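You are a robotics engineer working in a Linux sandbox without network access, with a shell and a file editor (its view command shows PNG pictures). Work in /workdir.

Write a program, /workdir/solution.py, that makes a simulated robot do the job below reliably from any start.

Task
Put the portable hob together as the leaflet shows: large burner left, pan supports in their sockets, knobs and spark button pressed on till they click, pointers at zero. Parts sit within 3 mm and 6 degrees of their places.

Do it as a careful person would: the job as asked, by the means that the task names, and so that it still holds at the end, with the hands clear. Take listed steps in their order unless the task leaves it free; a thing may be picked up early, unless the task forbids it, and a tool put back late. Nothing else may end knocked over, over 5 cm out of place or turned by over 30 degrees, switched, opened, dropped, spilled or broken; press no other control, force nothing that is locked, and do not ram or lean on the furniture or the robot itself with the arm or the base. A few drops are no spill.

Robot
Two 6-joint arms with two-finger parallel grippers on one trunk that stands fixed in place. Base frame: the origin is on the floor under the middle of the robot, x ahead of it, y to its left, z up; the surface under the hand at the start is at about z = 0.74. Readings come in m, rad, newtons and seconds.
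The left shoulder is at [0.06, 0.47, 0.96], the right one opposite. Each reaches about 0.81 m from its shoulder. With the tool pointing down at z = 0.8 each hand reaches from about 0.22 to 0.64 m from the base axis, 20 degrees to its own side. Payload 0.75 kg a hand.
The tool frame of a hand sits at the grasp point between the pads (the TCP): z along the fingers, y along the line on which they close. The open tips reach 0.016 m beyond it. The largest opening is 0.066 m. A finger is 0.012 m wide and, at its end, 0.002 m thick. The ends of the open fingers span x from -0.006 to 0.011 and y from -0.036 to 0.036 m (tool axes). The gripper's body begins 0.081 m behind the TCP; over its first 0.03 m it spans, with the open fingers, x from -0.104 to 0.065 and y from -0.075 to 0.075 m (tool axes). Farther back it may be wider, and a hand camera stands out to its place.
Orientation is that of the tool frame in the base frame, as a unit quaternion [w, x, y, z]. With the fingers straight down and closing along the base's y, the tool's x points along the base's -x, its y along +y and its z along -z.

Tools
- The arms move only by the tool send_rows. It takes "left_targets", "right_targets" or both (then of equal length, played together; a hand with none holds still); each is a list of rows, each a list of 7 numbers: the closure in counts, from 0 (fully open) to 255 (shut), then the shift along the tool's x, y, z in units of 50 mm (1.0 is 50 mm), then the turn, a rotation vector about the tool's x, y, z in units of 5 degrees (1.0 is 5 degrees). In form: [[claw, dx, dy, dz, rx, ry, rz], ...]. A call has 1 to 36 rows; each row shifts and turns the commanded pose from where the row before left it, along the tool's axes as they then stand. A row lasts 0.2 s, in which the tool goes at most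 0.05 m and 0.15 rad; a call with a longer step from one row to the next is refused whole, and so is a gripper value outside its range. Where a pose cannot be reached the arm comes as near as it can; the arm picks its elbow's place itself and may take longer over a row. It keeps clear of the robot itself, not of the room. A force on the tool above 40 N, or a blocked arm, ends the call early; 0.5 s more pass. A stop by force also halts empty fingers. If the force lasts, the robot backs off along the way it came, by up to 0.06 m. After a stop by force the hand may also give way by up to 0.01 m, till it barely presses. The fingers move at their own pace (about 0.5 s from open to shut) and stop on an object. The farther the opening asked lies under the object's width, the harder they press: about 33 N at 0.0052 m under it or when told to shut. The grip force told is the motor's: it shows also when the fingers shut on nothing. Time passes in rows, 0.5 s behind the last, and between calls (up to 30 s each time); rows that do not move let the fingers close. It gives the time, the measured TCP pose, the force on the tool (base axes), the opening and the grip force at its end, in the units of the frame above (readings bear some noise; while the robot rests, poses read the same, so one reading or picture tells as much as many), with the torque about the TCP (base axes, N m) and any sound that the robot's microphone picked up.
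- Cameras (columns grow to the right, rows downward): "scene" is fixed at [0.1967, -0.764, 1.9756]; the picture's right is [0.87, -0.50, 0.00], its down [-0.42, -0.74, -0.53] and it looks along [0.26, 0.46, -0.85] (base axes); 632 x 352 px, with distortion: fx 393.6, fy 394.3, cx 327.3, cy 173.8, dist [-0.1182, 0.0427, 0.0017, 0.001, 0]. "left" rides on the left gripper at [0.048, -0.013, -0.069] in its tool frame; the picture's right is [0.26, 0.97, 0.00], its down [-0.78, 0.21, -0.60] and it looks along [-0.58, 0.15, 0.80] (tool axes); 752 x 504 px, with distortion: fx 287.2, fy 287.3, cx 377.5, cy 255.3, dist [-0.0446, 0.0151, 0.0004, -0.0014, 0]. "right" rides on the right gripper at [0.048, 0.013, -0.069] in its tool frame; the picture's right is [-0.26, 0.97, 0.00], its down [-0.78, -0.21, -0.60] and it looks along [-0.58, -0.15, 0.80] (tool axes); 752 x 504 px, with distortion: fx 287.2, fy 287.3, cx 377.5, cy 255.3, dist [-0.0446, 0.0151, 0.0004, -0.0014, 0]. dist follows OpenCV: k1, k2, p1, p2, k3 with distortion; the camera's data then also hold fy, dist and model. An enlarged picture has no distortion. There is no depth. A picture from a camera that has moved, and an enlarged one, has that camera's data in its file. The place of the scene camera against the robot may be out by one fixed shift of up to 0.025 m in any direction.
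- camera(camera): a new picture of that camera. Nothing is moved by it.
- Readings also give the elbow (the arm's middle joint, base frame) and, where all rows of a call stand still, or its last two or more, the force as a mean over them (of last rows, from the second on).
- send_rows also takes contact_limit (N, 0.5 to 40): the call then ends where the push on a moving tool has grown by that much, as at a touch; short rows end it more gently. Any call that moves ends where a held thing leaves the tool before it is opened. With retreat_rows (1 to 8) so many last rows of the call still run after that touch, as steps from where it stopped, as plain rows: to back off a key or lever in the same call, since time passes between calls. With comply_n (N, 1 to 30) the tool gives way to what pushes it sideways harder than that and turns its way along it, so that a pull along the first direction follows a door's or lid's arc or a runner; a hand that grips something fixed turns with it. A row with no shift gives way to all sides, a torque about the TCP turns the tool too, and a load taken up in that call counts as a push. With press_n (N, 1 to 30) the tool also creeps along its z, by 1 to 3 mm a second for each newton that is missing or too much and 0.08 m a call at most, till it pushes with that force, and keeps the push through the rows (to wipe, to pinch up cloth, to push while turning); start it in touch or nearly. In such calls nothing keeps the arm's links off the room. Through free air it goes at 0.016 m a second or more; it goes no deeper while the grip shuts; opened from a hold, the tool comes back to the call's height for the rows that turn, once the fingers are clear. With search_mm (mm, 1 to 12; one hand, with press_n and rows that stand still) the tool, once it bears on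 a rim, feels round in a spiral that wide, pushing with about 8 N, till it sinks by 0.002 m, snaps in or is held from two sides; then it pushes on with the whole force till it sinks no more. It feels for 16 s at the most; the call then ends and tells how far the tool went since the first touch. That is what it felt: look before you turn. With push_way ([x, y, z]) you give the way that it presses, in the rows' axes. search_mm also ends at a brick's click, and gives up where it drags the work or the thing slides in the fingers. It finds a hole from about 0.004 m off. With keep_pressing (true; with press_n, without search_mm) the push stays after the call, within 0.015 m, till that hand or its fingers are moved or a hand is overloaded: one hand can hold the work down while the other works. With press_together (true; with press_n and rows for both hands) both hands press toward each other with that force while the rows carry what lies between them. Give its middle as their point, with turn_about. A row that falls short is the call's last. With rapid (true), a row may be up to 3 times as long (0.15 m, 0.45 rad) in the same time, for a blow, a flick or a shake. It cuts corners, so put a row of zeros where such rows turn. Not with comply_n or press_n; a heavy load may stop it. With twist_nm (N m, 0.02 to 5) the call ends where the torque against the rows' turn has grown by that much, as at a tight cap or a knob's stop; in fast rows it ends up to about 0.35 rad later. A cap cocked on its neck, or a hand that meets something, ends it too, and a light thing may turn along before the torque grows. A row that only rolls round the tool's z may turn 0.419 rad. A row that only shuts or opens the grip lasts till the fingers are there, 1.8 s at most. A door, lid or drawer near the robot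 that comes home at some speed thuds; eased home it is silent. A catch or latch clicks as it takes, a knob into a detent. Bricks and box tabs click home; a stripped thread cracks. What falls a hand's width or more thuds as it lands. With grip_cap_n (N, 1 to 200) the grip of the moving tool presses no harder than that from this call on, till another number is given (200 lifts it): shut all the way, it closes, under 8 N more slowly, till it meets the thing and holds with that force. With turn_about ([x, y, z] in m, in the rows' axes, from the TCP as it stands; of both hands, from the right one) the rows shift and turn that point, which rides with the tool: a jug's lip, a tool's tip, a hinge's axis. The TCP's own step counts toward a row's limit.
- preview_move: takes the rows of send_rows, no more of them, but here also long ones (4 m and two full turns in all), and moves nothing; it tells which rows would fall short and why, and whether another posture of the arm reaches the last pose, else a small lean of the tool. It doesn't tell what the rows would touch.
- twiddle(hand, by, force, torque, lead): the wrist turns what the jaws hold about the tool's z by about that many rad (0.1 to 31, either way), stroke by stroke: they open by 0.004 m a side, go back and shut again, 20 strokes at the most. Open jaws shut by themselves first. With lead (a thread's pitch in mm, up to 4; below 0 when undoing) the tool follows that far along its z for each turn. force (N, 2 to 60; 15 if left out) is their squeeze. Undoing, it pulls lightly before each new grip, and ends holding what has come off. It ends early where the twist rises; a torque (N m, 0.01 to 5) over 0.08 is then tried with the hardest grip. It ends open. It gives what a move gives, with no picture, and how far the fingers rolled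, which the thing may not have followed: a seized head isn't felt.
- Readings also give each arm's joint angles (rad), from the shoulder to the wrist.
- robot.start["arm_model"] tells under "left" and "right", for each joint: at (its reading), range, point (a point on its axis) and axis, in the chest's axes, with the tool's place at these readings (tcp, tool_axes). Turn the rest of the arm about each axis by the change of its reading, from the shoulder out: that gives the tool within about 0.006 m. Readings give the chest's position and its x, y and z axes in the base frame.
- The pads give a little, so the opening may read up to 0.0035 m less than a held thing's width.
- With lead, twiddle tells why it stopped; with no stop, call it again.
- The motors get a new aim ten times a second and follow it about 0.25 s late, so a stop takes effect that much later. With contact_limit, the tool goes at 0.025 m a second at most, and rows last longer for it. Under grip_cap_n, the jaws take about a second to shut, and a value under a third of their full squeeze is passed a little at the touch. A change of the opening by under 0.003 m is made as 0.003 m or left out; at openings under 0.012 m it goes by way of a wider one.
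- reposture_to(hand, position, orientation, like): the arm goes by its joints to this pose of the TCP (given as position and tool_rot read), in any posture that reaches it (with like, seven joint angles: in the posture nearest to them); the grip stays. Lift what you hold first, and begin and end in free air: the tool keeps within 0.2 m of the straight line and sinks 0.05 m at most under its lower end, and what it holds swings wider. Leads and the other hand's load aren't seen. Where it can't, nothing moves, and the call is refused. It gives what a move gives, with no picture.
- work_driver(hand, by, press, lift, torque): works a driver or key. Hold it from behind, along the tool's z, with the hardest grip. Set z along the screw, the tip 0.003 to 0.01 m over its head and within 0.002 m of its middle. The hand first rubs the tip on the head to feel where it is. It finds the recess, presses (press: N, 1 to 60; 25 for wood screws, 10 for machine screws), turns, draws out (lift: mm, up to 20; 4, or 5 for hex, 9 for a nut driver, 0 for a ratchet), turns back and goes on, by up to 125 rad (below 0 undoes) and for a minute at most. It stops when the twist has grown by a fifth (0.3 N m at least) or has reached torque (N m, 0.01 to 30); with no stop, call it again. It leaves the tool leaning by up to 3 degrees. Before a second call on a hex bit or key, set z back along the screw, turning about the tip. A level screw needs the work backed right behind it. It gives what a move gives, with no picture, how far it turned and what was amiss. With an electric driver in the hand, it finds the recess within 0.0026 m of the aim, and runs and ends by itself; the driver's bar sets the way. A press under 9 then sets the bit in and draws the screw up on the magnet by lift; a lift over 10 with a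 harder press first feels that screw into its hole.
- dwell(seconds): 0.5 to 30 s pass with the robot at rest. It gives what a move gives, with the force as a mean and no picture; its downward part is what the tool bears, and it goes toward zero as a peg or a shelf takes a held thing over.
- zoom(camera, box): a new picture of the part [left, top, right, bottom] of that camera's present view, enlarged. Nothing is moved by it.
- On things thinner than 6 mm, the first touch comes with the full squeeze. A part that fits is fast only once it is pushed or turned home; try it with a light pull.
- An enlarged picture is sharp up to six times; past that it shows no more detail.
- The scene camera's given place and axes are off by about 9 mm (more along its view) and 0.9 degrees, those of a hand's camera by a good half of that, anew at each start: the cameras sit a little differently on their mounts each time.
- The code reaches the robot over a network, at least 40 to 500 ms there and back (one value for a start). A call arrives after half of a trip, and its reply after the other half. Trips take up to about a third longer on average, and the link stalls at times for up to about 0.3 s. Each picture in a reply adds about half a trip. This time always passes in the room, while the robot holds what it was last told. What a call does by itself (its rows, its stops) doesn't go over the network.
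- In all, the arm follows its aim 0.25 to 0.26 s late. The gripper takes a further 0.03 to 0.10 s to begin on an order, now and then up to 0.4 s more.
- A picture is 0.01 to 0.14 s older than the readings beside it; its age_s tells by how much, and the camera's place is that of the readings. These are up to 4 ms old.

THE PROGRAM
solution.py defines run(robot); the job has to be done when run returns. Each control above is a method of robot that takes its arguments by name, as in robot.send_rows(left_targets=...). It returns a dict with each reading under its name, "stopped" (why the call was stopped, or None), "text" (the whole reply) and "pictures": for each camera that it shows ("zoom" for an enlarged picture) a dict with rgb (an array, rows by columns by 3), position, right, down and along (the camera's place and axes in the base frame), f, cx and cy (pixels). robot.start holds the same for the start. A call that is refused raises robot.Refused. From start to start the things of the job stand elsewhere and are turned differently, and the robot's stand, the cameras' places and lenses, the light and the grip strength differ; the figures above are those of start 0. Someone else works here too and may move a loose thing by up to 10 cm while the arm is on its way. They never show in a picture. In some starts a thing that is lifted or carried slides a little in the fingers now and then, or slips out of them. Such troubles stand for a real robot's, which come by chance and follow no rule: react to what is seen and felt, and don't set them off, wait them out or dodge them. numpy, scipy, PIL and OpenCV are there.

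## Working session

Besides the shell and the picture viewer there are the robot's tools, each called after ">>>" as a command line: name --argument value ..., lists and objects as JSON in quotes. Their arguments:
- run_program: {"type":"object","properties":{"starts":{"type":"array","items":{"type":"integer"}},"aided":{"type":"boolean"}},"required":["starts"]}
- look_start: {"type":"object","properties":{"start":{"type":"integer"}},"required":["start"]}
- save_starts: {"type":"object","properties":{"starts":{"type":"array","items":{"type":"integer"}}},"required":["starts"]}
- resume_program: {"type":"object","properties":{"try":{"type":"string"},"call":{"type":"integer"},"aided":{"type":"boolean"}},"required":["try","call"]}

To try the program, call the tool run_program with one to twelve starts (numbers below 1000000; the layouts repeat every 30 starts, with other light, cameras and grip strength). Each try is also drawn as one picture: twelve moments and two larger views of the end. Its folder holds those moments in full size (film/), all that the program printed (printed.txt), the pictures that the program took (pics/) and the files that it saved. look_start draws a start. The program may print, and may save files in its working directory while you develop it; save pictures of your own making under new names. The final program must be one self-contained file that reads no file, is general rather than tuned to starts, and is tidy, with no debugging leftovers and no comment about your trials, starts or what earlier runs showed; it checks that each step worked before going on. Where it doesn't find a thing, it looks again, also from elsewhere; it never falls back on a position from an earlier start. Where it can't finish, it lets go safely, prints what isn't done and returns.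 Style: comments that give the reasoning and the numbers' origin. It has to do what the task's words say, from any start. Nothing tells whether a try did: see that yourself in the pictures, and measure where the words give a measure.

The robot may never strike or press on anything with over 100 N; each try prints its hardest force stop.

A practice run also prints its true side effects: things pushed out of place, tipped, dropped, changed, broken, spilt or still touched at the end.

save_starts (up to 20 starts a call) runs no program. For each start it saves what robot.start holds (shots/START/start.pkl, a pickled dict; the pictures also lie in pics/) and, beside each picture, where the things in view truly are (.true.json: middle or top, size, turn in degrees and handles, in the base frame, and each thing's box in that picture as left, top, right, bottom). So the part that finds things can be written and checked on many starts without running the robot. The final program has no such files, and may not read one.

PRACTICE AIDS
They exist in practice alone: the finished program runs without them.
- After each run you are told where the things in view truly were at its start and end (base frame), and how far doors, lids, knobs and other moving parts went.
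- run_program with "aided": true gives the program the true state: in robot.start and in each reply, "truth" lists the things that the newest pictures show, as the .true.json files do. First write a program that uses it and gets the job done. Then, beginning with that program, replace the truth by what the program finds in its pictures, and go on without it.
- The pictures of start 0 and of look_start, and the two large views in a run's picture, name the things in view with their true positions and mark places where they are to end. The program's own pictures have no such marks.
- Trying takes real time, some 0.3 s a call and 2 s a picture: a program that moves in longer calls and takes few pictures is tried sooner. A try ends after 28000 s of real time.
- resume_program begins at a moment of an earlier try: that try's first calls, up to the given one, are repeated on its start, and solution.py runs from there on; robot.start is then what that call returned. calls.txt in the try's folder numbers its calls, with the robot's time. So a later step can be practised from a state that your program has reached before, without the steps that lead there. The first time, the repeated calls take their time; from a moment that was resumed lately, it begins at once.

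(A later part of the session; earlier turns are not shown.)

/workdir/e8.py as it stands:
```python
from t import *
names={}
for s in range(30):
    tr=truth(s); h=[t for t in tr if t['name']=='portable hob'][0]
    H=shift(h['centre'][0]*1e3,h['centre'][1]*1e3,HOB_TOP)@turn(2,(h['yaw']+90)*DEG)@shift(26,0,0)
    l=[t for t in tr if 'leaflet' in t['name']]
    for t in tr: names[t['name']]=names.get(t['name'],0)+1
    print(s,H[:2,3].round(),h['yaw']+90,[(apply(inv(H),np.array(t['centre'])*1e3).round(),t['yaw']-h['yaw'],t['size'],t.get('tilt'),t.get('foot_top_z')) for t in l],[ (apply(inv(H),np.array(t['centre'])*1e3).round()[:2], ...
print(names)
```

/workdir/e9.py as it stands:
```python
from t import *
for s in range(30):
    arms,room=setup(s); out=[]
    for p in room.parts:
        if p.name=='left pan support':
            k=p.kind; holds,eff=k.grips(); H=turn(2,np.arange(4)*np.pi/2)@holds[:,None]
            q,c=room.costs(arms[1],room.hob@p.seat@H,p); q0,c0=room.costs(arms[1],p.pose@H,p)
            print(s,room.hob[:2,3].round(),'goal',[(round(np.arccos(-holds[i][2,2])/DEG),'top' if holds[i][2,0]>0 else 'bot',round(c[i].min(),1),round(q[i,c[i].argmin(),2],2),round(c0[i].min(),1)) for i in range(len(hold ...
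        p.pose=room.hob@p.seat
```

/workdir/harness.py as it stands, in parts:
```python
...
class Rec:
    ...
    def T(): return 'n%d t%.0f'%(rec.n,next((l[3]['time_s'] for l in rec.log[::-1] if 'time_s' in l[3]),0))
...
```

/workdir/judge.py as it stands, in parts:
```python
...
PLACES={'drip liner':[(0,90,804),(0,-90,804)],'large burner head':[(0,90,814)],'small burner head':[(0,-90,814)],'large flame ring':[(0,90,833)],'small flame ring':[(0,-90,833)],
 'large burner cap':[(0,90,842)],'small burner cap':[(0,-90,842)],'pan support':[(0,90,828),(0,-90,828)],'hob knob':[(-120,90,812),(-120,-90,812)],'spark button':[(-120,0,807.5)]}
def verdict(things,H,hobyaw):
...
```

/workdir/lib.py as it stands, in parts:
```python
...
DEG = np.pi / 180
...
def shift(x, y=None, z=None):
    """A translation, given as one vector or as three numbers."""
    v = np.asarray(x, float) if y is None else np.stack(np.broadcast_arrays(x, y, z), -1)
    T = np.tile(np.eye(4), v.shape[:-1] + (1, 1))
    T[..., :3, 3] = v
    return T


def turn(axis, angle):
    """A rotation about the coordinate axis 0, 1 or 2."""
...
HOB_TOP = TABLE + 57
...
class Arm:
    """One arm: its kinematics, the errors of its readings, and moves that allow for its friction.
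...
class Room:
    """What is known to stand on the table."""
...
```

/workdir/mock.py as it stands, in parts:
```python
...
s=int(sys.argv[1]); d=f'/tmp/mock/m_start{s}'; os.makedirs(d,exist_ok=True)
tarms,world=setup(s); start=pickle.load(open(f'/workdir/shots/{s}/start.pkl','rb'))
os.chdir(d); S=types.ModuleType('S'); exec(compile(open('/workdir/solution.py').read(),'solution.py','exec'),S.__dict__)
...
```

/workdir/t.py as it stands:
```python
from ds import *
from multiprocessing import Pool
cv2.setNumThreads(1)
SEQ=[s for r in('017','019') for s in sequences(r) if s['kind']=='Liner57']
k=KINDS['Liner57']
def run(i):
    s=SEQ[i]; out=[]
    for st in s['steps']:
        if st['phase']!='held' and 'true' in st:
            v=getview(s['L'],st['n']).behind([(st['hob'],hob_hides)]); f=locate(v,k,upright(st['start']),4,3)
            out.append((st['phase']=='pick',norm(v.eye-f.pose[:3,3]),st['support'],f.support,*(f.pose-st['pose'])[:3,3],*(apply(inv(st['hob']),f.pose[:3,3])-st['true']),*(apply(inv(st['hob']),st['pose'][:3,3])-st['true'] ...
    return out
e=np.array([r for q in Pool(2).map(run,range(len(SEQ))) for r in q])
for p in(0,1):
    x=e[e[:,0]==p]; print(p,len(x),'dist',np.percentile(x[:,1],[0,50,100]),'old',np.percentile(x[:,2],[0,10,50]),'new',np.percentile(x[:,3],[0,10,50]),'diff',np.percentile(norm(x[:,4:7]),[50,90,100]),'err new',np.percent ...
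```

```bash
cd /workdir && pkill -f mock.py; sed -n 12,45p mock.py; cat mc.py; grep -l "from t import\|from t2 import" *.py; ls shots/3 shots/3/pics; python - <<'E'
import json,glob
f=glob.glob('/workdir/shots/3/pics/*scene*.true.json')[0]; print(json.dumps(json.load(open(f)))[:900])
E
```

```text
class Fake:
    class Refused(Exception): pass
    def __init__(r):
        r.start=start; r.A={a.side:a for a in tarms}; r.t=0; r.hold={}; r.worst=99; r.pics=0; r.calls=0
        for a in tarms: a.cmd=a.forward(a.q); a.w=66; a.lag=np.array([0,19,12,0,2,0])/1e3
    def reply(r,stopped=None,text=''):
        o=dict(stopped=stopped,text=text,time_s=r.t,pictures={},heard=text[7:] or None)
        for k,a in r.A.items(): o.update({k+'_joint angles':np.insert(a.signs*a.q,2,0),k+'_width':a.w/1e3,k+'_ft_force':[0,0,0],k+'_grasp_force':0})
        return o
    def go(r,a,j):
        c,short=a.inverse(a.cmd); c=c+j; old=a.q; lv=a.levers(a.q); pl=a.PLAY+a.PLAY_PER_LEVER*abs(lv); a.q=np.clip(a.q,c+a.SAG*lv-pl,c+a.SAG*lv+pl)
        if np.abs(a.q-old).max()>0.4: print('MOCK joint jump',a.q,old)
        h=r.hold.get(a.side)
        if h:
            p,T=h; p.pose=a.grip@T
            for other in world.parts:
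                seat=world.hob@other.seat
                if type(other.kind) is type(p.kind) and norm(seat[:2,3]-p.pose[:2,3])<25 and p.pose[2,3]<seat[2,3]-.3:
                    a.q=a.aim(a.grip[:3,3]+seat[:3,3]-p.pose[:3,3]); p.pose=a.grip@T
        near=min(world.parts,key=lambda p:norm(p.pose[:2,3]-a.grip[:2,3])-(44 if p.kind.radius>50 else 0))
        c=world.clearance(apply(a.grip,hand_points(a.w)),h[0] if h else near).min()
        if c<0: print('MOCK touch %.1f'%c,a.side,a.grip[:3,3].round())
    def send_rows(r,**k):
        side='left' if 'left_targets' in k else 'right'; a=r.A[side]; rows=np.array(k[side+'_targets']); r.calls+=1
        assert 1<=len(rows)<=36 and norm(rows[:,1:4]).max()<=1 and norm(rows[:,4:]).max()*5*DEG<=.15 and np.isfinite(rows).all()
        j=rng.normal(size=6)*[1,1,2,2,2,2]/1e3; r.t+=.75+.2*len(rows); text=''
        for row in rows:
            want=66*(1-row[0]/255); h=r.hold.get(side)
            if h and want>h[0].kind.width+1:
                p=h[0]; p.pose=upright(p.pose); del r.hold[side]; h=None
            if not h and want<1 and a.w>want+1:
                for p in world.parts:
                    g=apply(inv(p.pose),a.grip[:3,3]); r0=51 if p.kind.radius==57.5 else 44 if p.kind.radius==71 else 0
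                    if abs(norm(g[:2])-r0)<4 and abs(g[2]-p.kind.grip_height)<5: h=r.hold[side]=(p,inv(a.grip)@p.pose)
"""planner Monte Carlo: parts moved by up to 100 mm"""
from t import *
import sys
from multiprocessing import Pool
cv2.setNumThreads(1)
def boards(s):
    return [(t['name'],np.array(t['centre'][:2])*1e3,t['yaw'],t.get('size')) for t in truth(s) if 'board' in t['name']]
def run(s):
    rng=np.random.default_rng(s); out=[]
    try: arms,room=setup(s)
    except IndexError: return out
    job=Job.__new__(Job); job.arms=arms; job.room=room; B=boards(s)
    for p in room.parts:
        home=p.pose.copy()
        for k in range(int(sys.argv[1])):
            for _ in range(200):
                d=rng.uniform(20,100)*np.exp(2j*np.pi*rng.random()); T=shift(d.real,d.imag,0)@home@turn(2,rng.uniform(-.5,.5)*bool(p.kind.symmetry)); r=p.kind.radius
                ok=all(norm((T-o.pose)[:2,3])>r+o.kind.radius+GAP for o in room.others(p)) and np.max(np.abs(apply(inv(room.hob),T[:3,3])-HOB_MIDDLE)[:2]-HOB_HALF[:2])>r+GAP
                if ok: break
            else: continue
            p.pose=T
            try:
                a,b,arm,goal=job.route(p); c=room.plan(arm,p,p.pose,room.hob@goal)[0]
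            except Setback: c=np.inf
            out.append((s,p.name,c,T[:3,3].round(),min(norm((T-o.pose)[:2,3])-r-o.kind.radius for o in room.others(p)),np.max(np.abs(apply(inv(room.hob),T[:3,3])-HOB_MIDDLE)[:2]-HOB_HALF[:2])-r))
        p.pose=room.hob@p.seat
    return out
GAP=3
if __name__=='__main__':
    print(boards(0))
    R=[r for q in Pool(2).map(run,range(*map(int,sys.argv[2:5]))) for r in q]
    for name in dict.fromkeys(r[1] for r in R):
        rs=[r for r in R if r[1]==name]; print(name,len(rs),'inf',sum(np.isinf(r[2]) for r in rs),'>12',sum(12<r[2]<np.inf for r in rs))
        for r in rs:
            if np.isinf(r[2]): print('      ',r[0],r[3],'gap %.0f hob %.0f'%r[4:])
e2.py
e3.py
e8.py
e9.py
mc.py
mock.py
shots/3:
pics
start.pkl

shots/3/pics:
000_left.json
000_left.png
000_left.true.json
000_right.json
000_right.png
000_right.true.json
000_scene.json
000_scene.png
000_scene.true.json
{"time_s": 0.0, "things": [{"name": "portable hob", "centre": [0.572, -0.106, 0.776], "size": [0.37, 0.258, 0.073], "yaw": -88.0, "tilt": 0, "foot_top_z": [0.74, 0.813], "box": [276, 127, 380, 233]}, {"name": "drip liner", "centre": [0.472, 0.307, 0.755], "size": [0.116, 0.113, 0.014], "yaw": -87.0, "tilt": 0, "foot_top_z": [0.748, 0.762], "box": [237, 107, 267, 127]}, {"name": "large burner head", "centre": [0.593, 0.187, 0.765], "size": [0.058, 0.058, 0.033], "yaw": -87.0, "tilt": 0, "foot_top_z": [0.749, 0.782], "box": [284, 115, 299, 127]}, {"name": "large flame ring", "centre": [0.567, -0.358, 0.756], "size": [0.058, 0.058, 0.016], "yaw": -90.0, "tilt": 0, "foot_top_z": [0.748, 0.764], "box": [354, 223, 372, 240]}, {"name": "large burner cap", "centre": [0.479, -0.358, 0.754], "size": [0.058, 0.058, 0.013], "yaw": -90.0, "tilt": 0, "foot_top_z": [0.748, 0.761], "box":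 [331, 237, 349
```

```bash
cd /workdir && cat > world.py <<'E'
"""setup(start) -> (true arms, room with true poses) from the saved starts"""
from lib import *
import pickle,json,glob,types
np.set_printoptions(precision=2,suppress=True,linewidth=220)
def truth(s):
    things=[]
    for f in sorted(glob.glob(f'/workdir/shots/{s}/pics/*.true.json')):
        for t in json.load(open(f))['things']:
            if not any(u['name']==t['name'] and u['centre']==t['centre'] for u in things): things.append(t)
    return things
def setup(s):
    robot=types.SimpleNamespace(start=pickle.load(open(f'/workdir/shots/{s}/start.pkl','rb')))
    arms=[Arm(robot,'right'),Arm(robot,'left')]; room=Room(); T=truth(s)
    h=[t for t in T if t['name']=='portable hob'][0]
    room.hob=shift(h['centre'][0]*1e3,h['centre'][1]*1e3,HOB_TOP)@turn(2,(h['yaw']+90)*DEG)@shift(26,0,0)
    for p in room.parts:
        name=p.name.replace('left ','').replace('right ','').replace('knob','hob knob')
        t=[t for t in T if t['name']==name][0]; T.remove(t)
        p.pose=shift(t['centre'][0]*1e3,t['centre'][1]*1e3,t['foot_top_z'][0]*1e3)@turn(2,(t['yaw']+90+45*('support' in name))*DEG)
    return arms,room
E
sed -i 's/^from t import/from world import/' mock.py mc.py e2.py e3.py e8.py e9.py; (time timeout 400 python mock.py 3) 2>&1 | tail -12
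```

```text
calls 386 cpu 71
start 3 time 712 calls 239 pics 145 not seated: []

real	1m7.096s
user	1m11.037s
sys	0m0.921s
```

>>> run_program --starts '[18,19,20,21,22,23,24,25,26,27,28,29]' --aided true

```text
start 18: the program ran to its end; ended at 797 s after 401 calls; force stops 0; side effects: none; picture: runs/020_start18/film.png
truly, at the start (base frame, m): portable hob middle [0.567, -0.108, 0.776], turned -89.0 degrees; drip liner middle [0.476, 0.326, 0.755], turned -96.0 degrees; large burner head middle [0.577, 0.189, 0.765], turned -96.0 degrees; large flame ring middle [0.567, -0.358, 0.756], turned -90.0 degrees; large burner cap middle [0.479, -0.358, 0.754], turned -90.0 degrees; pan support middle [0.442, -0.482, 0.779], turned -90.0 degrees; drip liner middle [0.635, 0.308, 0.755], turned -96.0 degrees; small burner head middle [0.661, 0.179, 0.765], turned -96.0 degrees; small flame ring middle [0.402, -0.358, 0.756], turned -90.0 degrees; small burner cap middle [0.649, -0.358, 0.754], turned -90.0 degrees; pan support middle [0.612, -0.482, 0.779], turned -90.0 degrees; hob knob middle [0.502, 0.192, 0.761], turned -71.0 degrees; hob knob middle [0.407, 0.203, 0.761], turned -136.0 degrees; spark button middle [0.459, 0.237, 0.757], turned 174.0 degrees; pan support board middle [0.527, -0.44, 0.744], turned -90.0 degrees; drip liner board middle [0.551, 0.272, 0.752], turned -96.0 degrees
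truly, at the end (base frame, m): portable hob middle [0.567, -0.108, 0.776], turned -89.0 degrees; drip liner middle [0.595, -0.197, 0.804], turned -44.0 degrees; large burner head middle [0.592, -0.017, 0.814], turned -55.0 degrees; large burner cap middle [0.592, -0.017, 0.842], turned -149.0 degrees; pan support middle [0.594, -0.198, 0.828], turned -179.0 degrees; drip liner middle [0.592, -0.018, 0.804], turned -95.0 degrees; small burner head middle [0.595, -0.197, 0.814], turned -115.0 degrees; small flame ring middle [0.594, -0.197, 0.833], turned 176.0 degrees; small burner cap middle [0.595, -0.198, 0.842], turned -63.0 degrees; pan support middle [0.592, -0.017, 0.828], turned -89.0 degrees; hob knob middle [0.475, -0.2, 0.812], turned -89.0 degrees; hob knob middle [0.471, -0.02, 0.812], turned -89.0 degrees; spark button middle [0.473, -0.11, 0.808], turned -131.0 degrees; pan support board middle [0.527, -0.44, 0.744], turned -90.0 degrees
calls 401 cpu 120

start 19: the program ran to its end; ended at 822 s after 426 calls; force stops 0; side effects: none; picture: runs/020_start19/film.png
truly, at the start (base frame, m): portable hob middle [0.542, -0.11, 0.776], turned -91.0 degrees; drip liner middle [0.45, 0.269, 0.755], turned -86.0 degrees; large burner head middle [0.574, 0.153, 0.765], turned -86.0 degrees; large flame ring middle [0.567, -0.358, 0.756], turned -90.0 degrees; large burner cap middle [0.479, -0.358, 0.754], turned -90.0 degrees; pan support middle [0.442, -0.482, 0.779], turned -90.0 degrees; drip liner middle [0.61, 0.281, 0.755], turned -86.0 degrees; small burner head middle [0.659, 0.16, 0.765], turned -86.0 degrees; small flame ring middle [0.402, -0.358, 0.756], turned -90.0 degrees; small burner cap middle [0.649,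 -0.358, 0.754], turned -90.0 degrees; pan support middle [0.612, -0.482, 0.779], turned -90.0 degrees; hob knob middle [0.5, 0.143, 0.761], turned -61.0 degrees; hob knob middle [0.405, 0.136, 0.761], turned -126.0 degrees; spark button middle [0.45, 0.179, 0.757], turned -176.0 degrees; drip liner board middle [0.533, 0.231, 0.752], turned -86.0 degrees; pan support board middle [0.527, -0.44, 0.744], turned -90.0 degrees
truly, at the end (base frame, m): portable hob middle [0.542, -0.11, 0.776], turned -91.0 degrees; drip liner middle [0.571, -0.022, 0.804], turned -53.0 degrees; large burner head middle [0.571, -0.02, 0.814], turned -56.0 degrees; large flame ring middle [0.572, -0.02, 0.833], turned -108.0 degrees; large burner cap middle [0.572, -0.019, 0.842], turned -141.0 degrees; pan support middle [0.566, -0.2, 0.828], turned -1.0 degrees; drip liner middle [0.567, -0.2, 0.804], turned -65.0 degrees; small burner head middle [0.566, -0.201, 0.814], turned -140.0 degrees; small flame ring middle [0.566, -0.2, 0.833], turned -114.0 degrees; small burner cap middle [0.566, -0.2, 0.842], turned -65.0 degrees; pan support middle [0.571, -0.02, 0.828], turned -91.0 degrees; hob knob middle [0.446, -0.198, 0.812], turned -90.0 degrees; hob knob middle [0.451, -0.018, 0.812], turned -92.0 degrees; spark button middle [0.448, -0.108, 0.808], turned 91.0 degrees; pan support board middle [0.527, -0.44, 0.744], turned -90.0 degrees
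calls 426 cpu 136

start 20: the program ran to its end; ended at 831 s after 406 calls; force stops 0; side effects: none; picture: runs/020_start20/film.png
truly, at the start (base frame, m): portable hob middle [0.566, -0.11, 0.776], turned -90.0 degrees; drip liner middle [0.446, 0.28, 0.755], turned -95.0 degrees; large burner head middle [0.55, 0.146, 0.765], turned -95.0 degrees; large flame ring middle [0.567, -0.358, 0.756], turned -90.0 degrees; large burner cap middle [0.479, -0.358, 0.754], turned -90.0 degrees; pan support middle [0.442, -0.482, 0.779], turned -90.0 degrees; drip liner middle [0.605, 0.267, 0.755], turned -95.0 degrees; small burner head middle [0.635, 0.139, 0.765], turned -95.0 degrees; small flame ring middle [0.402, -0.358, 0.756], turned -90.0 degrees; small burner cap middle [0.649, -0.358, 0.754], turned -90.0 degrees; pan support middle [0.612, -0.482, 0.779], turned -90.0 degrees; hob knob middle [0.475, 0.147, 0.761], turned -70.0 degrees; hob knob middle [0.38, 0.155, 0.761], turned -135.0 degrees; spark button middle [0.431, 0.191, 0.757], turned 175.0 degrees; drip liner board middle [0.522, 0.228, 0.752], turned -95.0 degrees; pan support board middle [0.527, -0.44, 0.744], turned -90.0 degrees
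truly, at the end (base frame, m): portable hob middle [0.566, -0.11, 0.776], turned -90.0 degrees; drip liner middle [0.592, -0.021, 0.804], turned -50.0 degrees; large burner head middle [0.592, -0.021, 0.814], turned -59.0 degrees; large flame ring middle [0.592, -0.02, 0.833], turned -114.0 degrees; large burner cap middle [0.593, -0.02, 0.842], turned 152.0 degrees; pan support middle [0.593, -0.199, 0.828], turned -180.0 degrees; drip liner middle [0.591, -0.2, 0.804], turned -67.0 degrees; small burner head middle [0.592, -0.2, 0.814], turned -138.0 degrees; small flame ring middle [0.592, -0.2, 0.833], turned -14.0 degrees; small burner cap middle [0.593, -0.2, 0.842], turned -74.0 degrees; pan support middle [0.592, -0.02, 0.828], turned -90.0 degrees; hob knob middle [0.472, -0.2, 0.812], turned -90.0 degrees; hob knob middle [0.472, -0.02, 0.812], turned -90.0 degrees; spark button middle [0.472, -0.11, 0.808], turned -128.0 degrees; pan support board middle [0.527, -0.44, 0.744], turned -90.0 degrees
calls 406 cpu 123

start 21: the program ran to its end; ended at 899 s after 425 calls; force stops 0; side effects: none; picture: runs/020_start21/film.png
truly, at the start (base frame, m): portable hob middle [0.514, -0.104, 0.776], turned -87.0 degrees; drip liner middle [0.464, 0.318, 0.755], turned -101.0 degrees; large burner head middle [0.554, 0.173, 0.765], turned -101.0 degrees; large flame ring middle [0.567, -0.358, 0.756], turned -90.0 degrees; large burner cap middle [0.479, -0.358, 0.754], turned -90.0 degrees; pan support middle [0.442, -0.482, 0.779], turned -90.0 degrees; drip liner middle [0.621, 0.287, 0.755], turned -101.0 degrees; small burner head middle [0.637, 0.157, 0.765], turned -101.0 degrees; small flame ring middle [0.402, -0.358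, 0.756], turned -90.0 degrees; small burner cap middle [0.649, -0.358, 0.754], turned -90.0 degrees; pan support middle [0.612, -0.482, 0.779], turned -90.0 degrees; hob knob middle [0.479, 0.183, 0.761], turned -76.0 degrees; hob knob middle [0.386, 0.201, 0.761], turned -141.0 degrees; spark button middle [0.44, 0.231, 0.757], turned 169.0 degrees; drip liner board middle [0.534, 0.258, 0.752], turned -101.0 degrees
truly, at the end (base frame, m): portable hob middle [0.514, -0.104, 0.776], turned -87.0 degrees; drip liner middle [0.547, -0.192, 0.804], turned -61.0 degrees; large burner head middle [0.536, -0.013, 0.814], turned -148.0 degrees; large flame ring middle [0.535, -0.014, 0.833], turned -102.0 degrees; large burner cap middle [0.536, -0.013, 0.842], turned -122.0 degrees; pan support middle [0.546, -0.193, 0.828], turned 3.0 degrees; drip liner middle [0.536, -0.013, 0.804], turned -108.0 degrees; small burner head middle [0.546, -0.192, 0.814], turned -155.0 degrees; small flame ring middle [0.546, -0.193, 0.833], turned -37.0 degrees; small burner cap middle [0.546, -0.193, 0.842], turned -87.0 degrees; pan support middle [0.535, -0.012, 0.828], turned -87.0 degrees; hob knob middle [0.426, -0.199, 0.812], turned -88.0 degrees; hob knob middle [0.415, -0.02, 0.812], turned -86.0 degrees; spark button middle [0.421, -0.11, 0.808], turned 66.0 degrees; pan support board middle [0.527, -0.44, 0.744], turned -90.0 degrees
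calls 425 cpu 126

start 22: the program ran to its end; ended at 834 s after 422 calls; force stops 0; side effects: none; picture: runs/020_start22/film.png
truly, at the start (base frame, m): portable hob middle [0.555, -0.107, 0.776], turned -88.0 degrees; drip liner middle [0.46, 0.28, 0.755], turned -89.0 degrees; large burner head middle [0.577, 0.157, 0.765], turned -89.0 degrees; large flame ring middle [0.567, -0.358, 0.756], turned -90.0 degrees; large burner cap middle [0.479, -0.358, 0.754], turned -90.0 degrees; pan support middle [0.442, -0.482, 0.779], turned -90.0 degrees; drip liner middle [0.62, 0.283, 0.755], turned -89.0 degrees; small burner head middle [0.662, 0.158, 0.765], turned -89.0 degrees; small flame ring middle [0.402, -0.358, 0.756], turned -90.0 degrees; small burner cap middle [0.649, -0.358, 0.754], turned -90.0 degrees; pan support middle [0.612, -0.482, 0.779], turned -90.0 degrees; hob knob middle [0.502, 0.151, 0.761], turned -64.0 degrees; hob knob middle [0.407, 0.149, 0.761], turned -129.0 degrees; spark button middle [0.454, 0.19, 0.757], turned -179.0 degrees; drip liner board middle [0.541, 0.237, 0.752], turned -89.0 degrees; pan support board middle [0.527, -0.44, 0.744], turned -90.0 degrees
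truly, at the end (base frame, m): portable hob middle [0.555, -0.107, 0.776], turned -88.0 degrees; drip liner middle [0.585, -0.196, 0.804], turned -55.0 degrees; large burner head middle [0.578, -0.016, 0.814], turned -59.0 degrees; large flame ring middle [0.578, -0.016, 0.833], turned -109.0 degrees; large burner cap middle [0.578, -0.016, 0.842], turned 164.0 degrees; pan support middle [0.585, -0.196, 0.828], turned 2.0 degrees; drip liner middle [0.579, -0.017, 0.804], turned -88.0 degrees; small burner head middle [0.584, -0.196, 0.814], turned -138.0 degrees; small flame ring middle [0.585, -0.196, 0.833], turned -52.0 degrees; small burner cap middle [0.584, -0.197, 0.842], turned -73.0 degrees; pan support middle [0.578, -0.015, 0.828], turned -88.0 degrees; hob knob middle [0.458, -0.021, 0.812], turned -89.0 degrees; hob knob middle [0.464, -0.201, 0.812], turned -88.0 degrees; spark button middle [0.461, -0.111, 0.808], turned -131.0 degrees; pan support board middle [0.527, -0.44, 0.744], turned -90.0 degrees
calls 422 cpu 125

start 23: the program ran to its end; ended at 910 s after 447 calls; force stops 0; side effects: none; picture: runs/020_start23/film.png
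truly, at the start (base frame, m): portable hob middle [0.547, -0.105, 0.776], turned -90.0 degrees; drip liner middle [0.467, 0.314, 0.755], turned -96.0 degrees; large burner head middle [0.568, 0.177, 0.765], turned -96.0 degrees; large flame ring middle [0.567, -0.358, 0.756], turned -90.0 degrees; large burner cap middle [0.479, -0.358, 0.754], turned -90.0 degrees; pan support middle [0.442, -0.482, 0.779], turned -90.0 degrees; drip liner middle [0.626, 0.296, 0.755], turned -96.0 degrees; small burner head middle [0.652, 0.167, 0.765], turned -96.0 degrees; small flame ring middle [0.402, -0.358, 0.756], turned -90.0 degrees; small burner cap middle [0.649, -0.358, 0.754], turned -90.0 degrees; pan support middle [0.612, -0.482, 0.779], turned -90.0 degrees; hob knob middle [0.492, 0.18, 0.761], turned -71.0 degrees; hob knob middle [0.398, 0.19, 0.761], turned -136.0 degrees; spark button middle [0.45, 0.225, 0.757], turned 174.0 degrees; drip liner board middle [0.542, 0.26, 0.752], turned -96.0 degrees; pan support board middle [0.527, -0.44, 0.744], turned -90.0 degrees
truly, at the end (base frame, m): portable hob middle [0.547, -0.105, 0.776], turned -90.0 degrees; drip liner middle [0.573, -0.194, 0.804], turned -66.0 degrees; large burner head middle [0.574, -0.015, 0.814], turned -138.0 degrees; large flame ring middle [0.574, -0.014, 0.833], turned -112.0 degrees; large burner cap middle [0.574, -0.014, 0.842], turned -144.0 degrees; pan support middle [0.573, -0.195, 0.828], turned 0.0 degrees; drip liner middle [0.574, -0.016, 0.804], turned -95.0 degrees; small burner head middle [0.573, -0.195, 0.814], turned -110.0 degrees; small flame ring middle [0.572, -0.194, 0.833], turned -4.0 degrees; small burner cap middle [0.573, -0.194, 0.842], turned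 -69.0 degrees; pan support middle [0.574, -0.015, 0.828], turned -90.0 degrees; hob knob middle [0.453, -0.195, 0.812], turned -91.0 degrees; hob knob middle [0.453, -0.015, 0.812], turned -89.0 degrees; spark button middle [0.453, -0.105, 0.808], turned 84.0 degrees; pan support board middle [0.527, -0.44, 0.744], turned -90.0 degrees; drip liner board middle [0.542, 0.26, 0.752], turned -96.0 degrees
calls 447 cpu 143

start 24: the program ran to its end; ended at 923 s after 417 calls; force stops 0; side effects: none; picture: runs/020_start24/film.png
truly, at the start (base frame, m): portable hob middle [0.547, -0.105, 0.776], turned -90.0 degrees; drip liner middle [0.457, 0.298, 0.755], turned -80.0 degrees; large burner head middle [0.591, 0.194, 0.765], turned -80.0 degrees; large flame ring middle [0.573, -0.356, 0.756], turned -89.0 degrees; large burner cap middle [0.485, -0.358, 0.754], turned -89.0 degrees; pan support middle [0.451, -0.483, 0.779], turned -89.0 degrees; drip liner middle [0.615, 0.325, 0.755], turned -80.0 degrees; small burner head middle [0.675, 0.208, 0.765], turned -80.0 degrees; small flame ring middle [0.408, -0.36, 0.756], turned -89.0 degrees; small burner cap middle [0.655, -0.354, 0.754], turned -89.0 degrees; pan support middle [0.621, -0.479, 0.779], turned -89.0 degrees; hob knob middle [0.518, 0.177, 0.761], turned -55.0 degrees; hob knob middle [0.424, 0.161, 0.761], turned -120.0 degrees; spark button middle [0.464, 0.208, 0.757], turned -170.0 degrees; drip liner board middle [0.543, 0.267, 0.752], turned -80.0 degrees; pan support board middle [0.535, -0.439, 0.744], turned -89.0 degrees
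truly, at the end (base frame, m): portable hob middle [0.547, -0.105, 0.776], turned -90.0 degrees; drip liner middle [0.573, -0.196, 0.804], turned -45.0 degrees; large burner head middle [0.573, -0.016, 0.814], turned -55.0 degrees; pan support middle [0.574, -0.015, 0.828], turned -90.0 degrees; drip liner middle [0.574, -0.016, 0.804], turned -81.0 degrees; small burner head middle [0.574, -0.195, 0.814], turned -142.0 degrees; small flame ring middle [0.574, -0.195, 0.833], turned 5.0 degrees; small burner cap middle [0.575, -0.195, 0.842], turned -63.0 degrees; pan support middle [0.573, -0.194, 0.828], turned -90.0 degrees; hob knob middle [0.453, -0.015, 0.812], turned -90.0 degrees; hob knob middle [0.453, -0.195, 0.812], turned -90.0 degrees; spark button middle [0.453, -0.105, 0.808], turned -128.0 degrees; pan support board middle [0.535, -0.439, 0.744], turned -89.0 degrees
calls 417 cpu 129

start 25: the program ran to its end; ended at 786 s after 398 calls; force stops 0; side effects: none; picture: runs/020_start25/film.png
truly, at the start (base frame, m): portable hob middle [0.547, -0.105, 0.776], turned -90.0 degrees; drip liner middle [0.467, 0.285, 0.755], turned -88.0 degrees; large burner head middle [0.587, 0.164, 0.765], turned -88.0 degrees; large flame ring middle [0.549, -0.358, 0.756], turned -88.0 degrees; large burner cap middle [0.461, -0.361, 0.754], turned -88.0 degrees; pan support middle [0.428, -0.486, 0.779], turned -88.0 degrees; drip liner middle [0.627, 0.291, 0.755], turned -88.0 degrees; small burner head middle [0.672, 0.167, 0.765], turned -88.0 degrees; small flame ring middle [0.384, -0.363, 0.756], turned -88.0 degrees; small burner cap middle [0.631, -0.356, 0.754], turned -88.0 degrees; pan support middle [0.598,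 -0.481, 0.779], turned -88.0 degrees; hob knob middle [0.512, 0.157, 0.761], turned -63.0 degrees; hob knob middle [0.417, 0.154, 0.761], turned -128.0 degrees; spark button middle [0.463, 0.195, 0.757], turned -178.0 degrees; pan support board middle [0.512, -0.441, 0.744], turned -88.0 degrees; drip liner board middle [0.549, 0.243, 0.752], turned -88.0 degrees
truly, at the end (base frame, m): portable hob middle [0.547, -0.105, 0.776], turned -90.0 degrees; drip liner middle [0.574, -0.195, 0.804], turned -39.0 degrees; large burner head middle [0.574, -0.015, 0.814], turned -60.0 degrees; pan support middle [0.573, -0.195, 0.828], turned -180.0 degrees; drip liner middle [0.574, -0.016, 0.804], turned -87.0 degrees; small burner head middle [0.573, -0.195, 0.814], turned -97.0 degrees; small flame ring middle [0.574, -0.195, 0.833], turned 178.0 degrees; small burner cap middle [0.574, -0.195, 0.842], turned -57.0 degrees; pan support middle [0.574, -0.015, 0.828], turned -90.0 degrees; hob knob middle [0.453, -0.195, 0.812], turned -90.0 degrees; hob knob middle [0.453, -0.015, 0.812], turned -90.0 degrees; spark button middle [0.453, -0.105, 0.808], turned -129.0 degrees; pan support board middle [0.512, -0.441, 0.744], turned -88.0 degrees
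calls 398 cpu 124

start 26: the program ran to its end; ended at 842 s after 447 calls; force stops 0; side effects: none; picture: runs/020_start26/film.png
truly, at the start (base frame, m): portable hob middle [0.547, -0.105, 0.776], turned -90.0 degrees; drip liner middle [0.452, 0.295, 0.755], turned -78.0 degrees; large burner head middle [0.591, 0.197, 0.765], turned -78.0 degrees; large flame ring middle [0.582, -0.365, 0.756], turned -93.0 degrees; large burner cap middle [0.494, -0.361, 0.754], turned -93.0 degrees; pan support middle [0.451, -0.483, 0.779], turned -93.0 degrees; drip liner middle [0.608, 0.329, 0.755], turned -78.0 degrees; small burner head middle [0.674, 0.215, 0.765], turned -78.0 degrees; small flame ring middle [0.417, -0.358, 0.756], turned -93.0 degrees; small burner cap middle [0.664, -0.369, 0.754], turned -93.0 degrees; pan support middle [0.621, -0.491, 0.779], turned -93.0 degrees; hob knob middle [0.519, 0.176, 0.761], turned -53.0 degrees; hob knob middle [0.426, 0.156, 0.761], turned -118.0 degrees; spark button middle [0.464, 0.205, 0.757], turned -168.0 degrees; drip liner board middle [0.54, 0.268, 0.752], turned -78.0 degrees; pan support board middle [0.538, -0.445, 0.744], turned -93.0 degrees
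truly, at the end (base frame, m): portable hob middle [0.547, -0.105, 0.776], turned -90.0 degrees; drip liner middle [0.574, -0.195, 0.804], turned -78.0 degrees; large burner head middle [0.573, -0.016, 0.814], turned -58.0 degrees; large flame ring middle [0.574, -0.015, 0.833], turned -117.0 degrees; large burner cap middle [0.573, -0.015, 0.842], turned -152.0 degrees; pan support middle [0.574, -0.195, 0.828], turned 0.0 degrees; drip liner middle [0.574, -0.016, 0.804], turned -79.0 degrees; small burner head middle [0.573, -0.195, 0.814], turned -100.0 degrees; small flame ring middle [0.573, -0.195, 0.833], turned -27.0 degrees; small burner cap middle [0.573, -0.195, 0.842], turned -82.0 degrees; pan support middle [0.574, -0.015, 0.828], turned -90.0 degrees; hob knob middle [0.453, -0.015, 0.812], turned -90.0 degrees; hob knob middle [0.453, -0.195, 0.812], turned -90.0 degrees; spark button middle [0.453, -0.105, 0.808], turned -120.0 degrees; pan support board middle [0.538, -0.445, 0.744], turned -93.0 degrees
calls 447 cpu 134

start 27: the program ran to its end; ended at 900 s after 413 calls; force stops 0; side effects: none; picture: runs/020_start27/film.png
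truly, at the start (base frame, m): portable hob middle [0.565, -0.105, 0.776], turned -92.0 degrees; drip liner middle [0.448, 0.281, 0.755], turned -82.0 degrees; large burner head middle [0.578, 0.173, 0.765], turned -82.0 degrees; large flame ring middle [0.567, -0.358, 0.756], turned -90.0 degrees; large burner cap middle [0.479, -0.358, 0.754], turned -90.0 degrees; pan support middle [0.442, -0.482, 0.779], turned -90.0 degrees; drip liner middle [0.606, 0.303, 0.755], turned -82.0 degrees; small burner head middle [0.663, 0.184, 0.765], turned -82.0 degrees; small flame ring middle [0.402, -0.358, 0.756], turned -90.0 degrees; small burner cap middle [0.649, -0.358, 0.754], turned -90.0 degrees; pan support middle [0.612, -0.482, 0.779], turned -90.0 degrees; hob knob middle [0.505, 0.158, 0.761], turned -57.0 degrees; hob knob middle [0.411, 0.145, 0.761], turned -122.0 degrees; spark button middle [0.452, 0.191, 0.757], turned -172.0 degrees; pan support board middle [0.527, -0.44, 0.744], turned -90.0 degrees; drip liner board middle [0.533, 0.247, 0.752], turned -82.0 degrees
truly, at the end (base frame, m): portable hob middle [0.565, -0.105, 0.776], turned -92.0 degrees; drip liner middle [0.596, -0.017, 0.804], turned -41.0 degrees; large burner head middle [0.596, -0.016, 0.814], turned -49.0 degrees; large flame ring middle [0.596, -0.017, 0.833], turned -117.0 degrees; large burner cap middle [0.596, -0.017, 0.842], turned 137.0 degrees; pan support middle [0.588, -0.196, 0.828], turned 177.0 degrees; drip liner middle [0.587, -0.196, 0.804], turned -71.0 degrees; small burner head middle [0.587, -0.195, 0.814], turned -145.0 degrees; small flame ring middle [0.588, -0.195, 0.833], turned -23.0 degrees; small burner cap middle [0.588, -0.195, 0.842],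 turned -62.0 degrees; pan support middle [0.596, -0.016, 0.828], turned -92.0 degrees; hob knob middle [0.467, -0.191, 0.812], turned -92.0 degrees; hob knob middle [0.475, -0.011, 0.812], turned -92.0 degrees; spark button middle [0.471, -0.101, 0.808], turned -116.0 degrees; pan support board middle [0.527, -0.44, 0.744], turned -90.0 degrees
calls 413 cpu 124

start 28: the program ran to its end; ended at 800 s after 407 calls; force stops 0; side effects: none; picture: runs/020_start28/film.png
truly, at the start (base frame, m): portable hob middle [0.537, -0.101, 0.776], turned -90.0 degrees; drip liner middle [0.481, 0.287, 0.755], turned -93.0 degrees; large burner head middle [0.589, 0.156, 0.765], turned -93.0 degrees; large flame ring middle [0.563, -0.355, 0.756], turned -88.0 degrees; large burner cap middle [0.475, -0.358, 0.754], turned -88.0 degrees; pan support middle [0.442, -0.483, 0.779], turned -88.0 degrees; drip liner middle [0.641, 0.278, 0.755], turned -93.0 degrees; small burner head middle [0.674, 0.151, 0.765], turned -93.0 degrees; small flame ring middle [0.398, -0.361, 0.756], turned -88.0 degrees; small burner cap middle [0.645, -0.353, 0.754], turned -88.0 degrees; pan support middle [0.612, -0.478, 0.779], turned -88.0 degrees; hob knob middle [0.513, 0.155, 0.761], turned -68.0 degrees; hob knob middle [0.419, 0.161, 0.761], turned -133.0 degrees; spark button middle [0.468, 0.198, 0.757], turned 177.0 degrees; drip liner board middle [0.558, 0.238, 0.752], turned -93.0 degrees; pan support board middle [0.526, -0.439, 0.744], turned -88.0 degrees
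truly, at the end (base frame, m): portable hob middle [0.537, -0.101, 0.776], turned -90.0 degrees; drip liner middle [0.565, -0.191, 0.804], turned -101.0 degrees; large burner head middle [0.563, -0.011, 0.814], turned -98.0 degrees; large flame ring middle [0.564, -0.011, 0.833], turned -113.0 degrees; large burner cap middle [0.564, -0.011, 0.842], turned -145.0 degrees; pan support middle [0.564, -0.192, 0.828], turned 0.0 degrees; drip liner middle [0.562, -0.011, 0.804], turned -97.0 degrees; small burner head middle [0.564, -0.191, 0.814], turned -144.0 degrees; small flame ring middle [0.564, -0.191, 0.833], turned -13.0 degrees; small burner cap middle [0.565, -0.191, 0.842], turned -57.0 degrees; pan support middle [0.562, -0.01, 0.828], turned -90.0 degrees; hob knob middle [0.443, -0.012, 0.812], turned -90.0 degrees; hob knob middle [0.444, -0.192, 0.812], turned -88.0 degrees; spark button middle [0.443, -0.102, 0.808], turned -141.0 degrees; pan support board middle [0.526, -0.439, 0.744], turned -88.0 degrees
calls 407 cpu 126

start 29: the program ran to its end; ended at 874 s after 428 calls; force stops 0; side effects: none; picture: runs/020_start29/film.png
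truly, at the start (base frame, m): portable hob middle [0.535, -0.099, 0.776], turned -91.0 degrees; drip liner middle [0.46, 0.292, 0.755], turned -93.0 degrees; large burner head middle [0.569, 0.161, 0.765], turned -93.0 degrees; large flame ring middle [0.571, -0.359, 0.756], turned -91.0 degrees; large burner cap middle [0.483, -0.357, 0.754], turned -91.0 degrees; pan support middle [0.444, -0.48, 0.779], turned -91.0 degrees; drip liner middle [0.62, 0.283, 0.755], turned -93.0 degrees; small burner head middle [0.654, 0.157, 0.765], turned -93.0 degrees; small flame ring middle [0.406, -0.355, 0.756], turned -91.0 degrees; small burner cap middle [0.653, -0.36, 0.754], turned -91.0 degrees; pan support middle [0.614, -0.484, 0.779], turned -91.0 degrees; hob knob middle [0.494, 0.16, 0.761], turned -68.0 degrees; hob knob middle [0.399, 0.164, 0.761], turned -133.0 degrees; spark button middle [0.448, 0.202, 0.757], turned 177.0 degrees; drip liner board middle [0.538, 0.243, 0.752], turned -93.0 degrees
truly, at the end (base frame, m): portable hob middle [0.535, -0.099, 0.776], turned -91.0 degrees; drip liner middle [0.559, -0.188, 0.804], turned -56.0 degrees; large burner head middle [0.564, -0.01, 0.814], turned -58.0 degrees; pan support middle [0.559, -0.189, 0.828], turned -2.0 degrees; drip liner middle [0.564, -0.01, 0.804], turned -94.0 degrees; small burner head middle [0.559, -0.189, 0.814], turned -148.0 degrees; small flame ring middle [0.559, -0.188, 0.833], turned -14.0 degrees; small burner cap middle [0.559, -0.188, 0.842], turned -84.0 degrees; pan support middle [0.564, -0.009, 0.828], turned -1.0 degrees; hob knob middle [0.439, -0.187, 0.812], turned -91.0 degrees; hob knob middle [0.443, -0.007, 0.812], turned -91.0 degrees; spark button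 middle [0.441, -0.097, 0.808], turned 96.0 degrees; pan support board middle [0.529, -0.44, 0.744], turned -91.0 degrees
calls 428 cpu 130
```

```bash
cd /workdir && python judge.py 020 | cut -c1-150 && python sm.py 020 | cut -c1-175
```

```text
020_start18 OK   dl 0.8 dl 0.4 lbh 0.7 sbh 0.4 lfr 0.7 sfr 0.9 lbc 0.7 sbc 0.6 ps 0.7 ps 1.0 hk 0.5 hk 0.3 sb 0.3
020_start19 OK   dl 1.3 dl 1.0 lbh 0.7 sbh 0.5 lfr 1.3 sfr 0.7 lbc 2.0 sbc 0.7 ps 0.7 ps 0.7 hk 0.3 hk 0.5/y1 sb 0.7
020_start20 OK   dl 0.8 dl 0.8 lbh 0.8 sbh 0.3 lfr 0.2 sfr 0.3 lbc 1.0 sbc 1.3 ps 0.2 ps 1.7 hk 0.1 hk 0.2 sb 0.1
020_start21 OK   dl 0.5 dl 1.1 lbh 0.5 sbh 0.6 lfr 1.2 sfr 0.4 lbc 0.5 sbc 0.4 ps 1.1 ps 0.4 hk 0.7 hk 0.7/y-1 sb 0.2
020_start22 OK   dl 1.1 dl 0.6 lbh 0.4 sbh 0.6 lfr 0.4 sfr 0.6 lbc 0.4 sbc 0.9 ps 1.4 ps 0.6 hk 0.2/y-1 hk 0.7 sb 0.5
020_start23 OK   dl 1.3 dl 0.9 lbh 0.6 sbh 0.1 lfr 1.1 sfr 1.3 lbc 1.1 sbc 0.9 ps 0.6 ps 0.1 hk 0.6/y1 hk 0.4 sb 0.4
020_start24 OK   dl 0.9 dl 0.6 lbh 0.6 sbh 0.9 lfr 0.6 sfr 0.9 lbc 0.6 sbc 1.8 ps 0.8 ps 1.5 hk 0.5 hk 0.5 sb 0.5
020_start25 OK   dl 1.0 dl 0.6 lbh 0.5 sbh 0.4 lfr 0.5 sfr 0.6 lbc 1.5 sbc 0.6 ps 0.5 ps 0.4 hk 0.5 hk 0.4 sb 0.4
020_start26 OK   dl 0.9 dl 0.9 lbh 0.8 sbh 0.3 lfr 0.7 sfr 0.3 lbc 0.5 sbc 0.3 ps 0.7 ps 0.9 hk 0.4 hk 0.2 sb 0.3
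020_start27 OK   dl 1.0 dl 0.3 lbh 0.7 sbh 1.0 lfr 1.0 sfr 1.2 lbc 1.0 sbc 1.2 ps 0.7 ps 0.7 hk 0.5 hk 0.6 sb 0.5
020_start28 OK   dl 0.9 dl 0.9 lbh 0.1 sbh 0.2 lfr 1.1 sfr 0.2 lbc 1.1 sbc 0.9 ps 1.4 ps 1.0 hk 0.2 hk 0.2/y1 sb 0.5
020_start29 OK   dl 0.7 dl 1.5 lbh 0.7 sbh 0.5 lfr 0.7 sfr 1.5 lbc 0.7 sbc 1.5 ps 0.7 ps 0.5 hk 0.7 hk 0.5 sb 0.6
== 020_start18
   n231 small burner cap: it has moved
   n254 left pan support: it has moved
   n401 The hob is put together.
   multi: []
   forces [(19, 381), (19, 380), (19, 336), (17, 359), (17, 219), (16, 176)]
== 020_start19
   n261 t512 SEATED? large burner cap True [ 1.9 -0.7  0. ]
   n426 The hob is put together.
   multi: [('left drip liner', 5, 85)]
   forces [(21, 406), (18, 359), (16, 397), (16, 153), (15, 337), (15, 260)]
== 020_start20
   n241 small burner cap: it is not where it was expected
   n300 t621 SEATED? right pan support True [ 2.2  1.  -0.1]
   n403 t822 SEATED? right pan support True [1.9 0.9 0. ]
   n406 The hob is put together.
   multi: [('left drip liner', 2, 84)]
   forces [(24, 386), (18, 342), (16, 368), (16, 178), (15, 385), (15, 238)]
== 020_start21
   n412 t872 SEATED? large burner cap True [2.5 0.1 0. ]
   n425 The hob is put together.
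   multi: [('right drip liner', 2, 41), ('left pan support', 2, 252), ('right knob', 3, 319)]
   forces [(19, 405), (17, 362), (16, 383), (16, 377), (16, 346), (16, 165)]
== 020_start22
   n422 The hob is put together.
   multi: [('right drip liner', 2, 69)]
   forces [(17, 400), (16, 330), (16, 323), (16, 238), (16, 200), (15, 403)]
== 020_start23
   n255 small burner cap: it has moved
   n417 t850 SEATED? small burner cap False [3.1 0.1 0. ]
   n444 t899 SEATED? right pan support True [2.5 0.5 0. ]
   n447 The hob is put together.
   multi: [('right drip liner', 2, 50), ('left drip liner', 2, 100)]
   forces [(19, 351), (18, 398), (16, 185), (15, 391), (15, 374), (15, 368)]
== 020_start24
   n250 small burner cap: it has moved
   n273 t618 SEATED? small burner cap True [ 1.8 -0.5  0. ]
   n412 t910 SEATED? small burner cap True [ 1.9 -0.3  0. ]
   n414 t914 SEATED? right pan support True [ 1.8  0.9 -0. ]
   n417 The hob is put together.
   multi: [('right drip liner', 2, 66)]
   forces [(22, 397), (17, 352), (16, 132), (15, 388), (15, 373), (15, 149)]
== 020_start25
   n385 t763 SEATED? large burner cap True [ 2.2 -0.6  0. ]
   n398 The hob is put together.
   multi: []
   forces [(22, 332), (20, 376), (17, 331), (16, 355), (16, 121), (15, 375)]
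== 020_start26
   n181 small burner head: the fingers did not close on it
   n447 The hob is put together.
   multi: [('right drip liner', 4, 41), ('small burner head', 3, 130)]
   forces [(20, 427), (17, 382), (16, 148), (15, 409), (15, 402), (15, 398)]
== 020_start27
   n307 t672 SEATED? right pan support True [ 1.9  0.9 -0.3]
   n413 The hob is put together.
   multi: [('left drip liner', 3, 82)]
   forces [(21, 346), (20, 393), (18, 242), (18, 200), (16, 384), (16, 134)]
== 020_start28
   n238 small burner cap: it has moved
   n277 t554 SEATED? left pan support True [1.8 0.5 0.3]
   n407 The hob is put together.
   multi: []
   forces [(22, 387), (17, 226), (16, 362), (16, 339), (15, 365), (15, 354)]
== 020_start29
   n181   call 182 send_rows stopped in row 5 (right hand): the held thing left the tool; the commanded pose is now the measured one []
   n181 large flame ring: stopped in row 5 (right hand): the held thing left the tool; the commanded pose is now the measured one
   n232   call 233 send_rows stopped in row 5 (right hand): the held thing left the tool; the commanded pose is now the measured one []
   n232 large burner cap: stopped in row 5 (right hand): the held thing left the tool; the commanded pose is now the measured one
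   n296 t622 SEATED? left pan support True [1.8 2.  0.1]
   n415 t849 SEATED? large burner cap True [1.9 0.  0. ]
   n428 The hob is put together.
   multi: [('spark button', 2, 360)]
   forces [(17, 408), (17, 356), (16, 401), (15, 411), (15, 389), (15, 371)]
```

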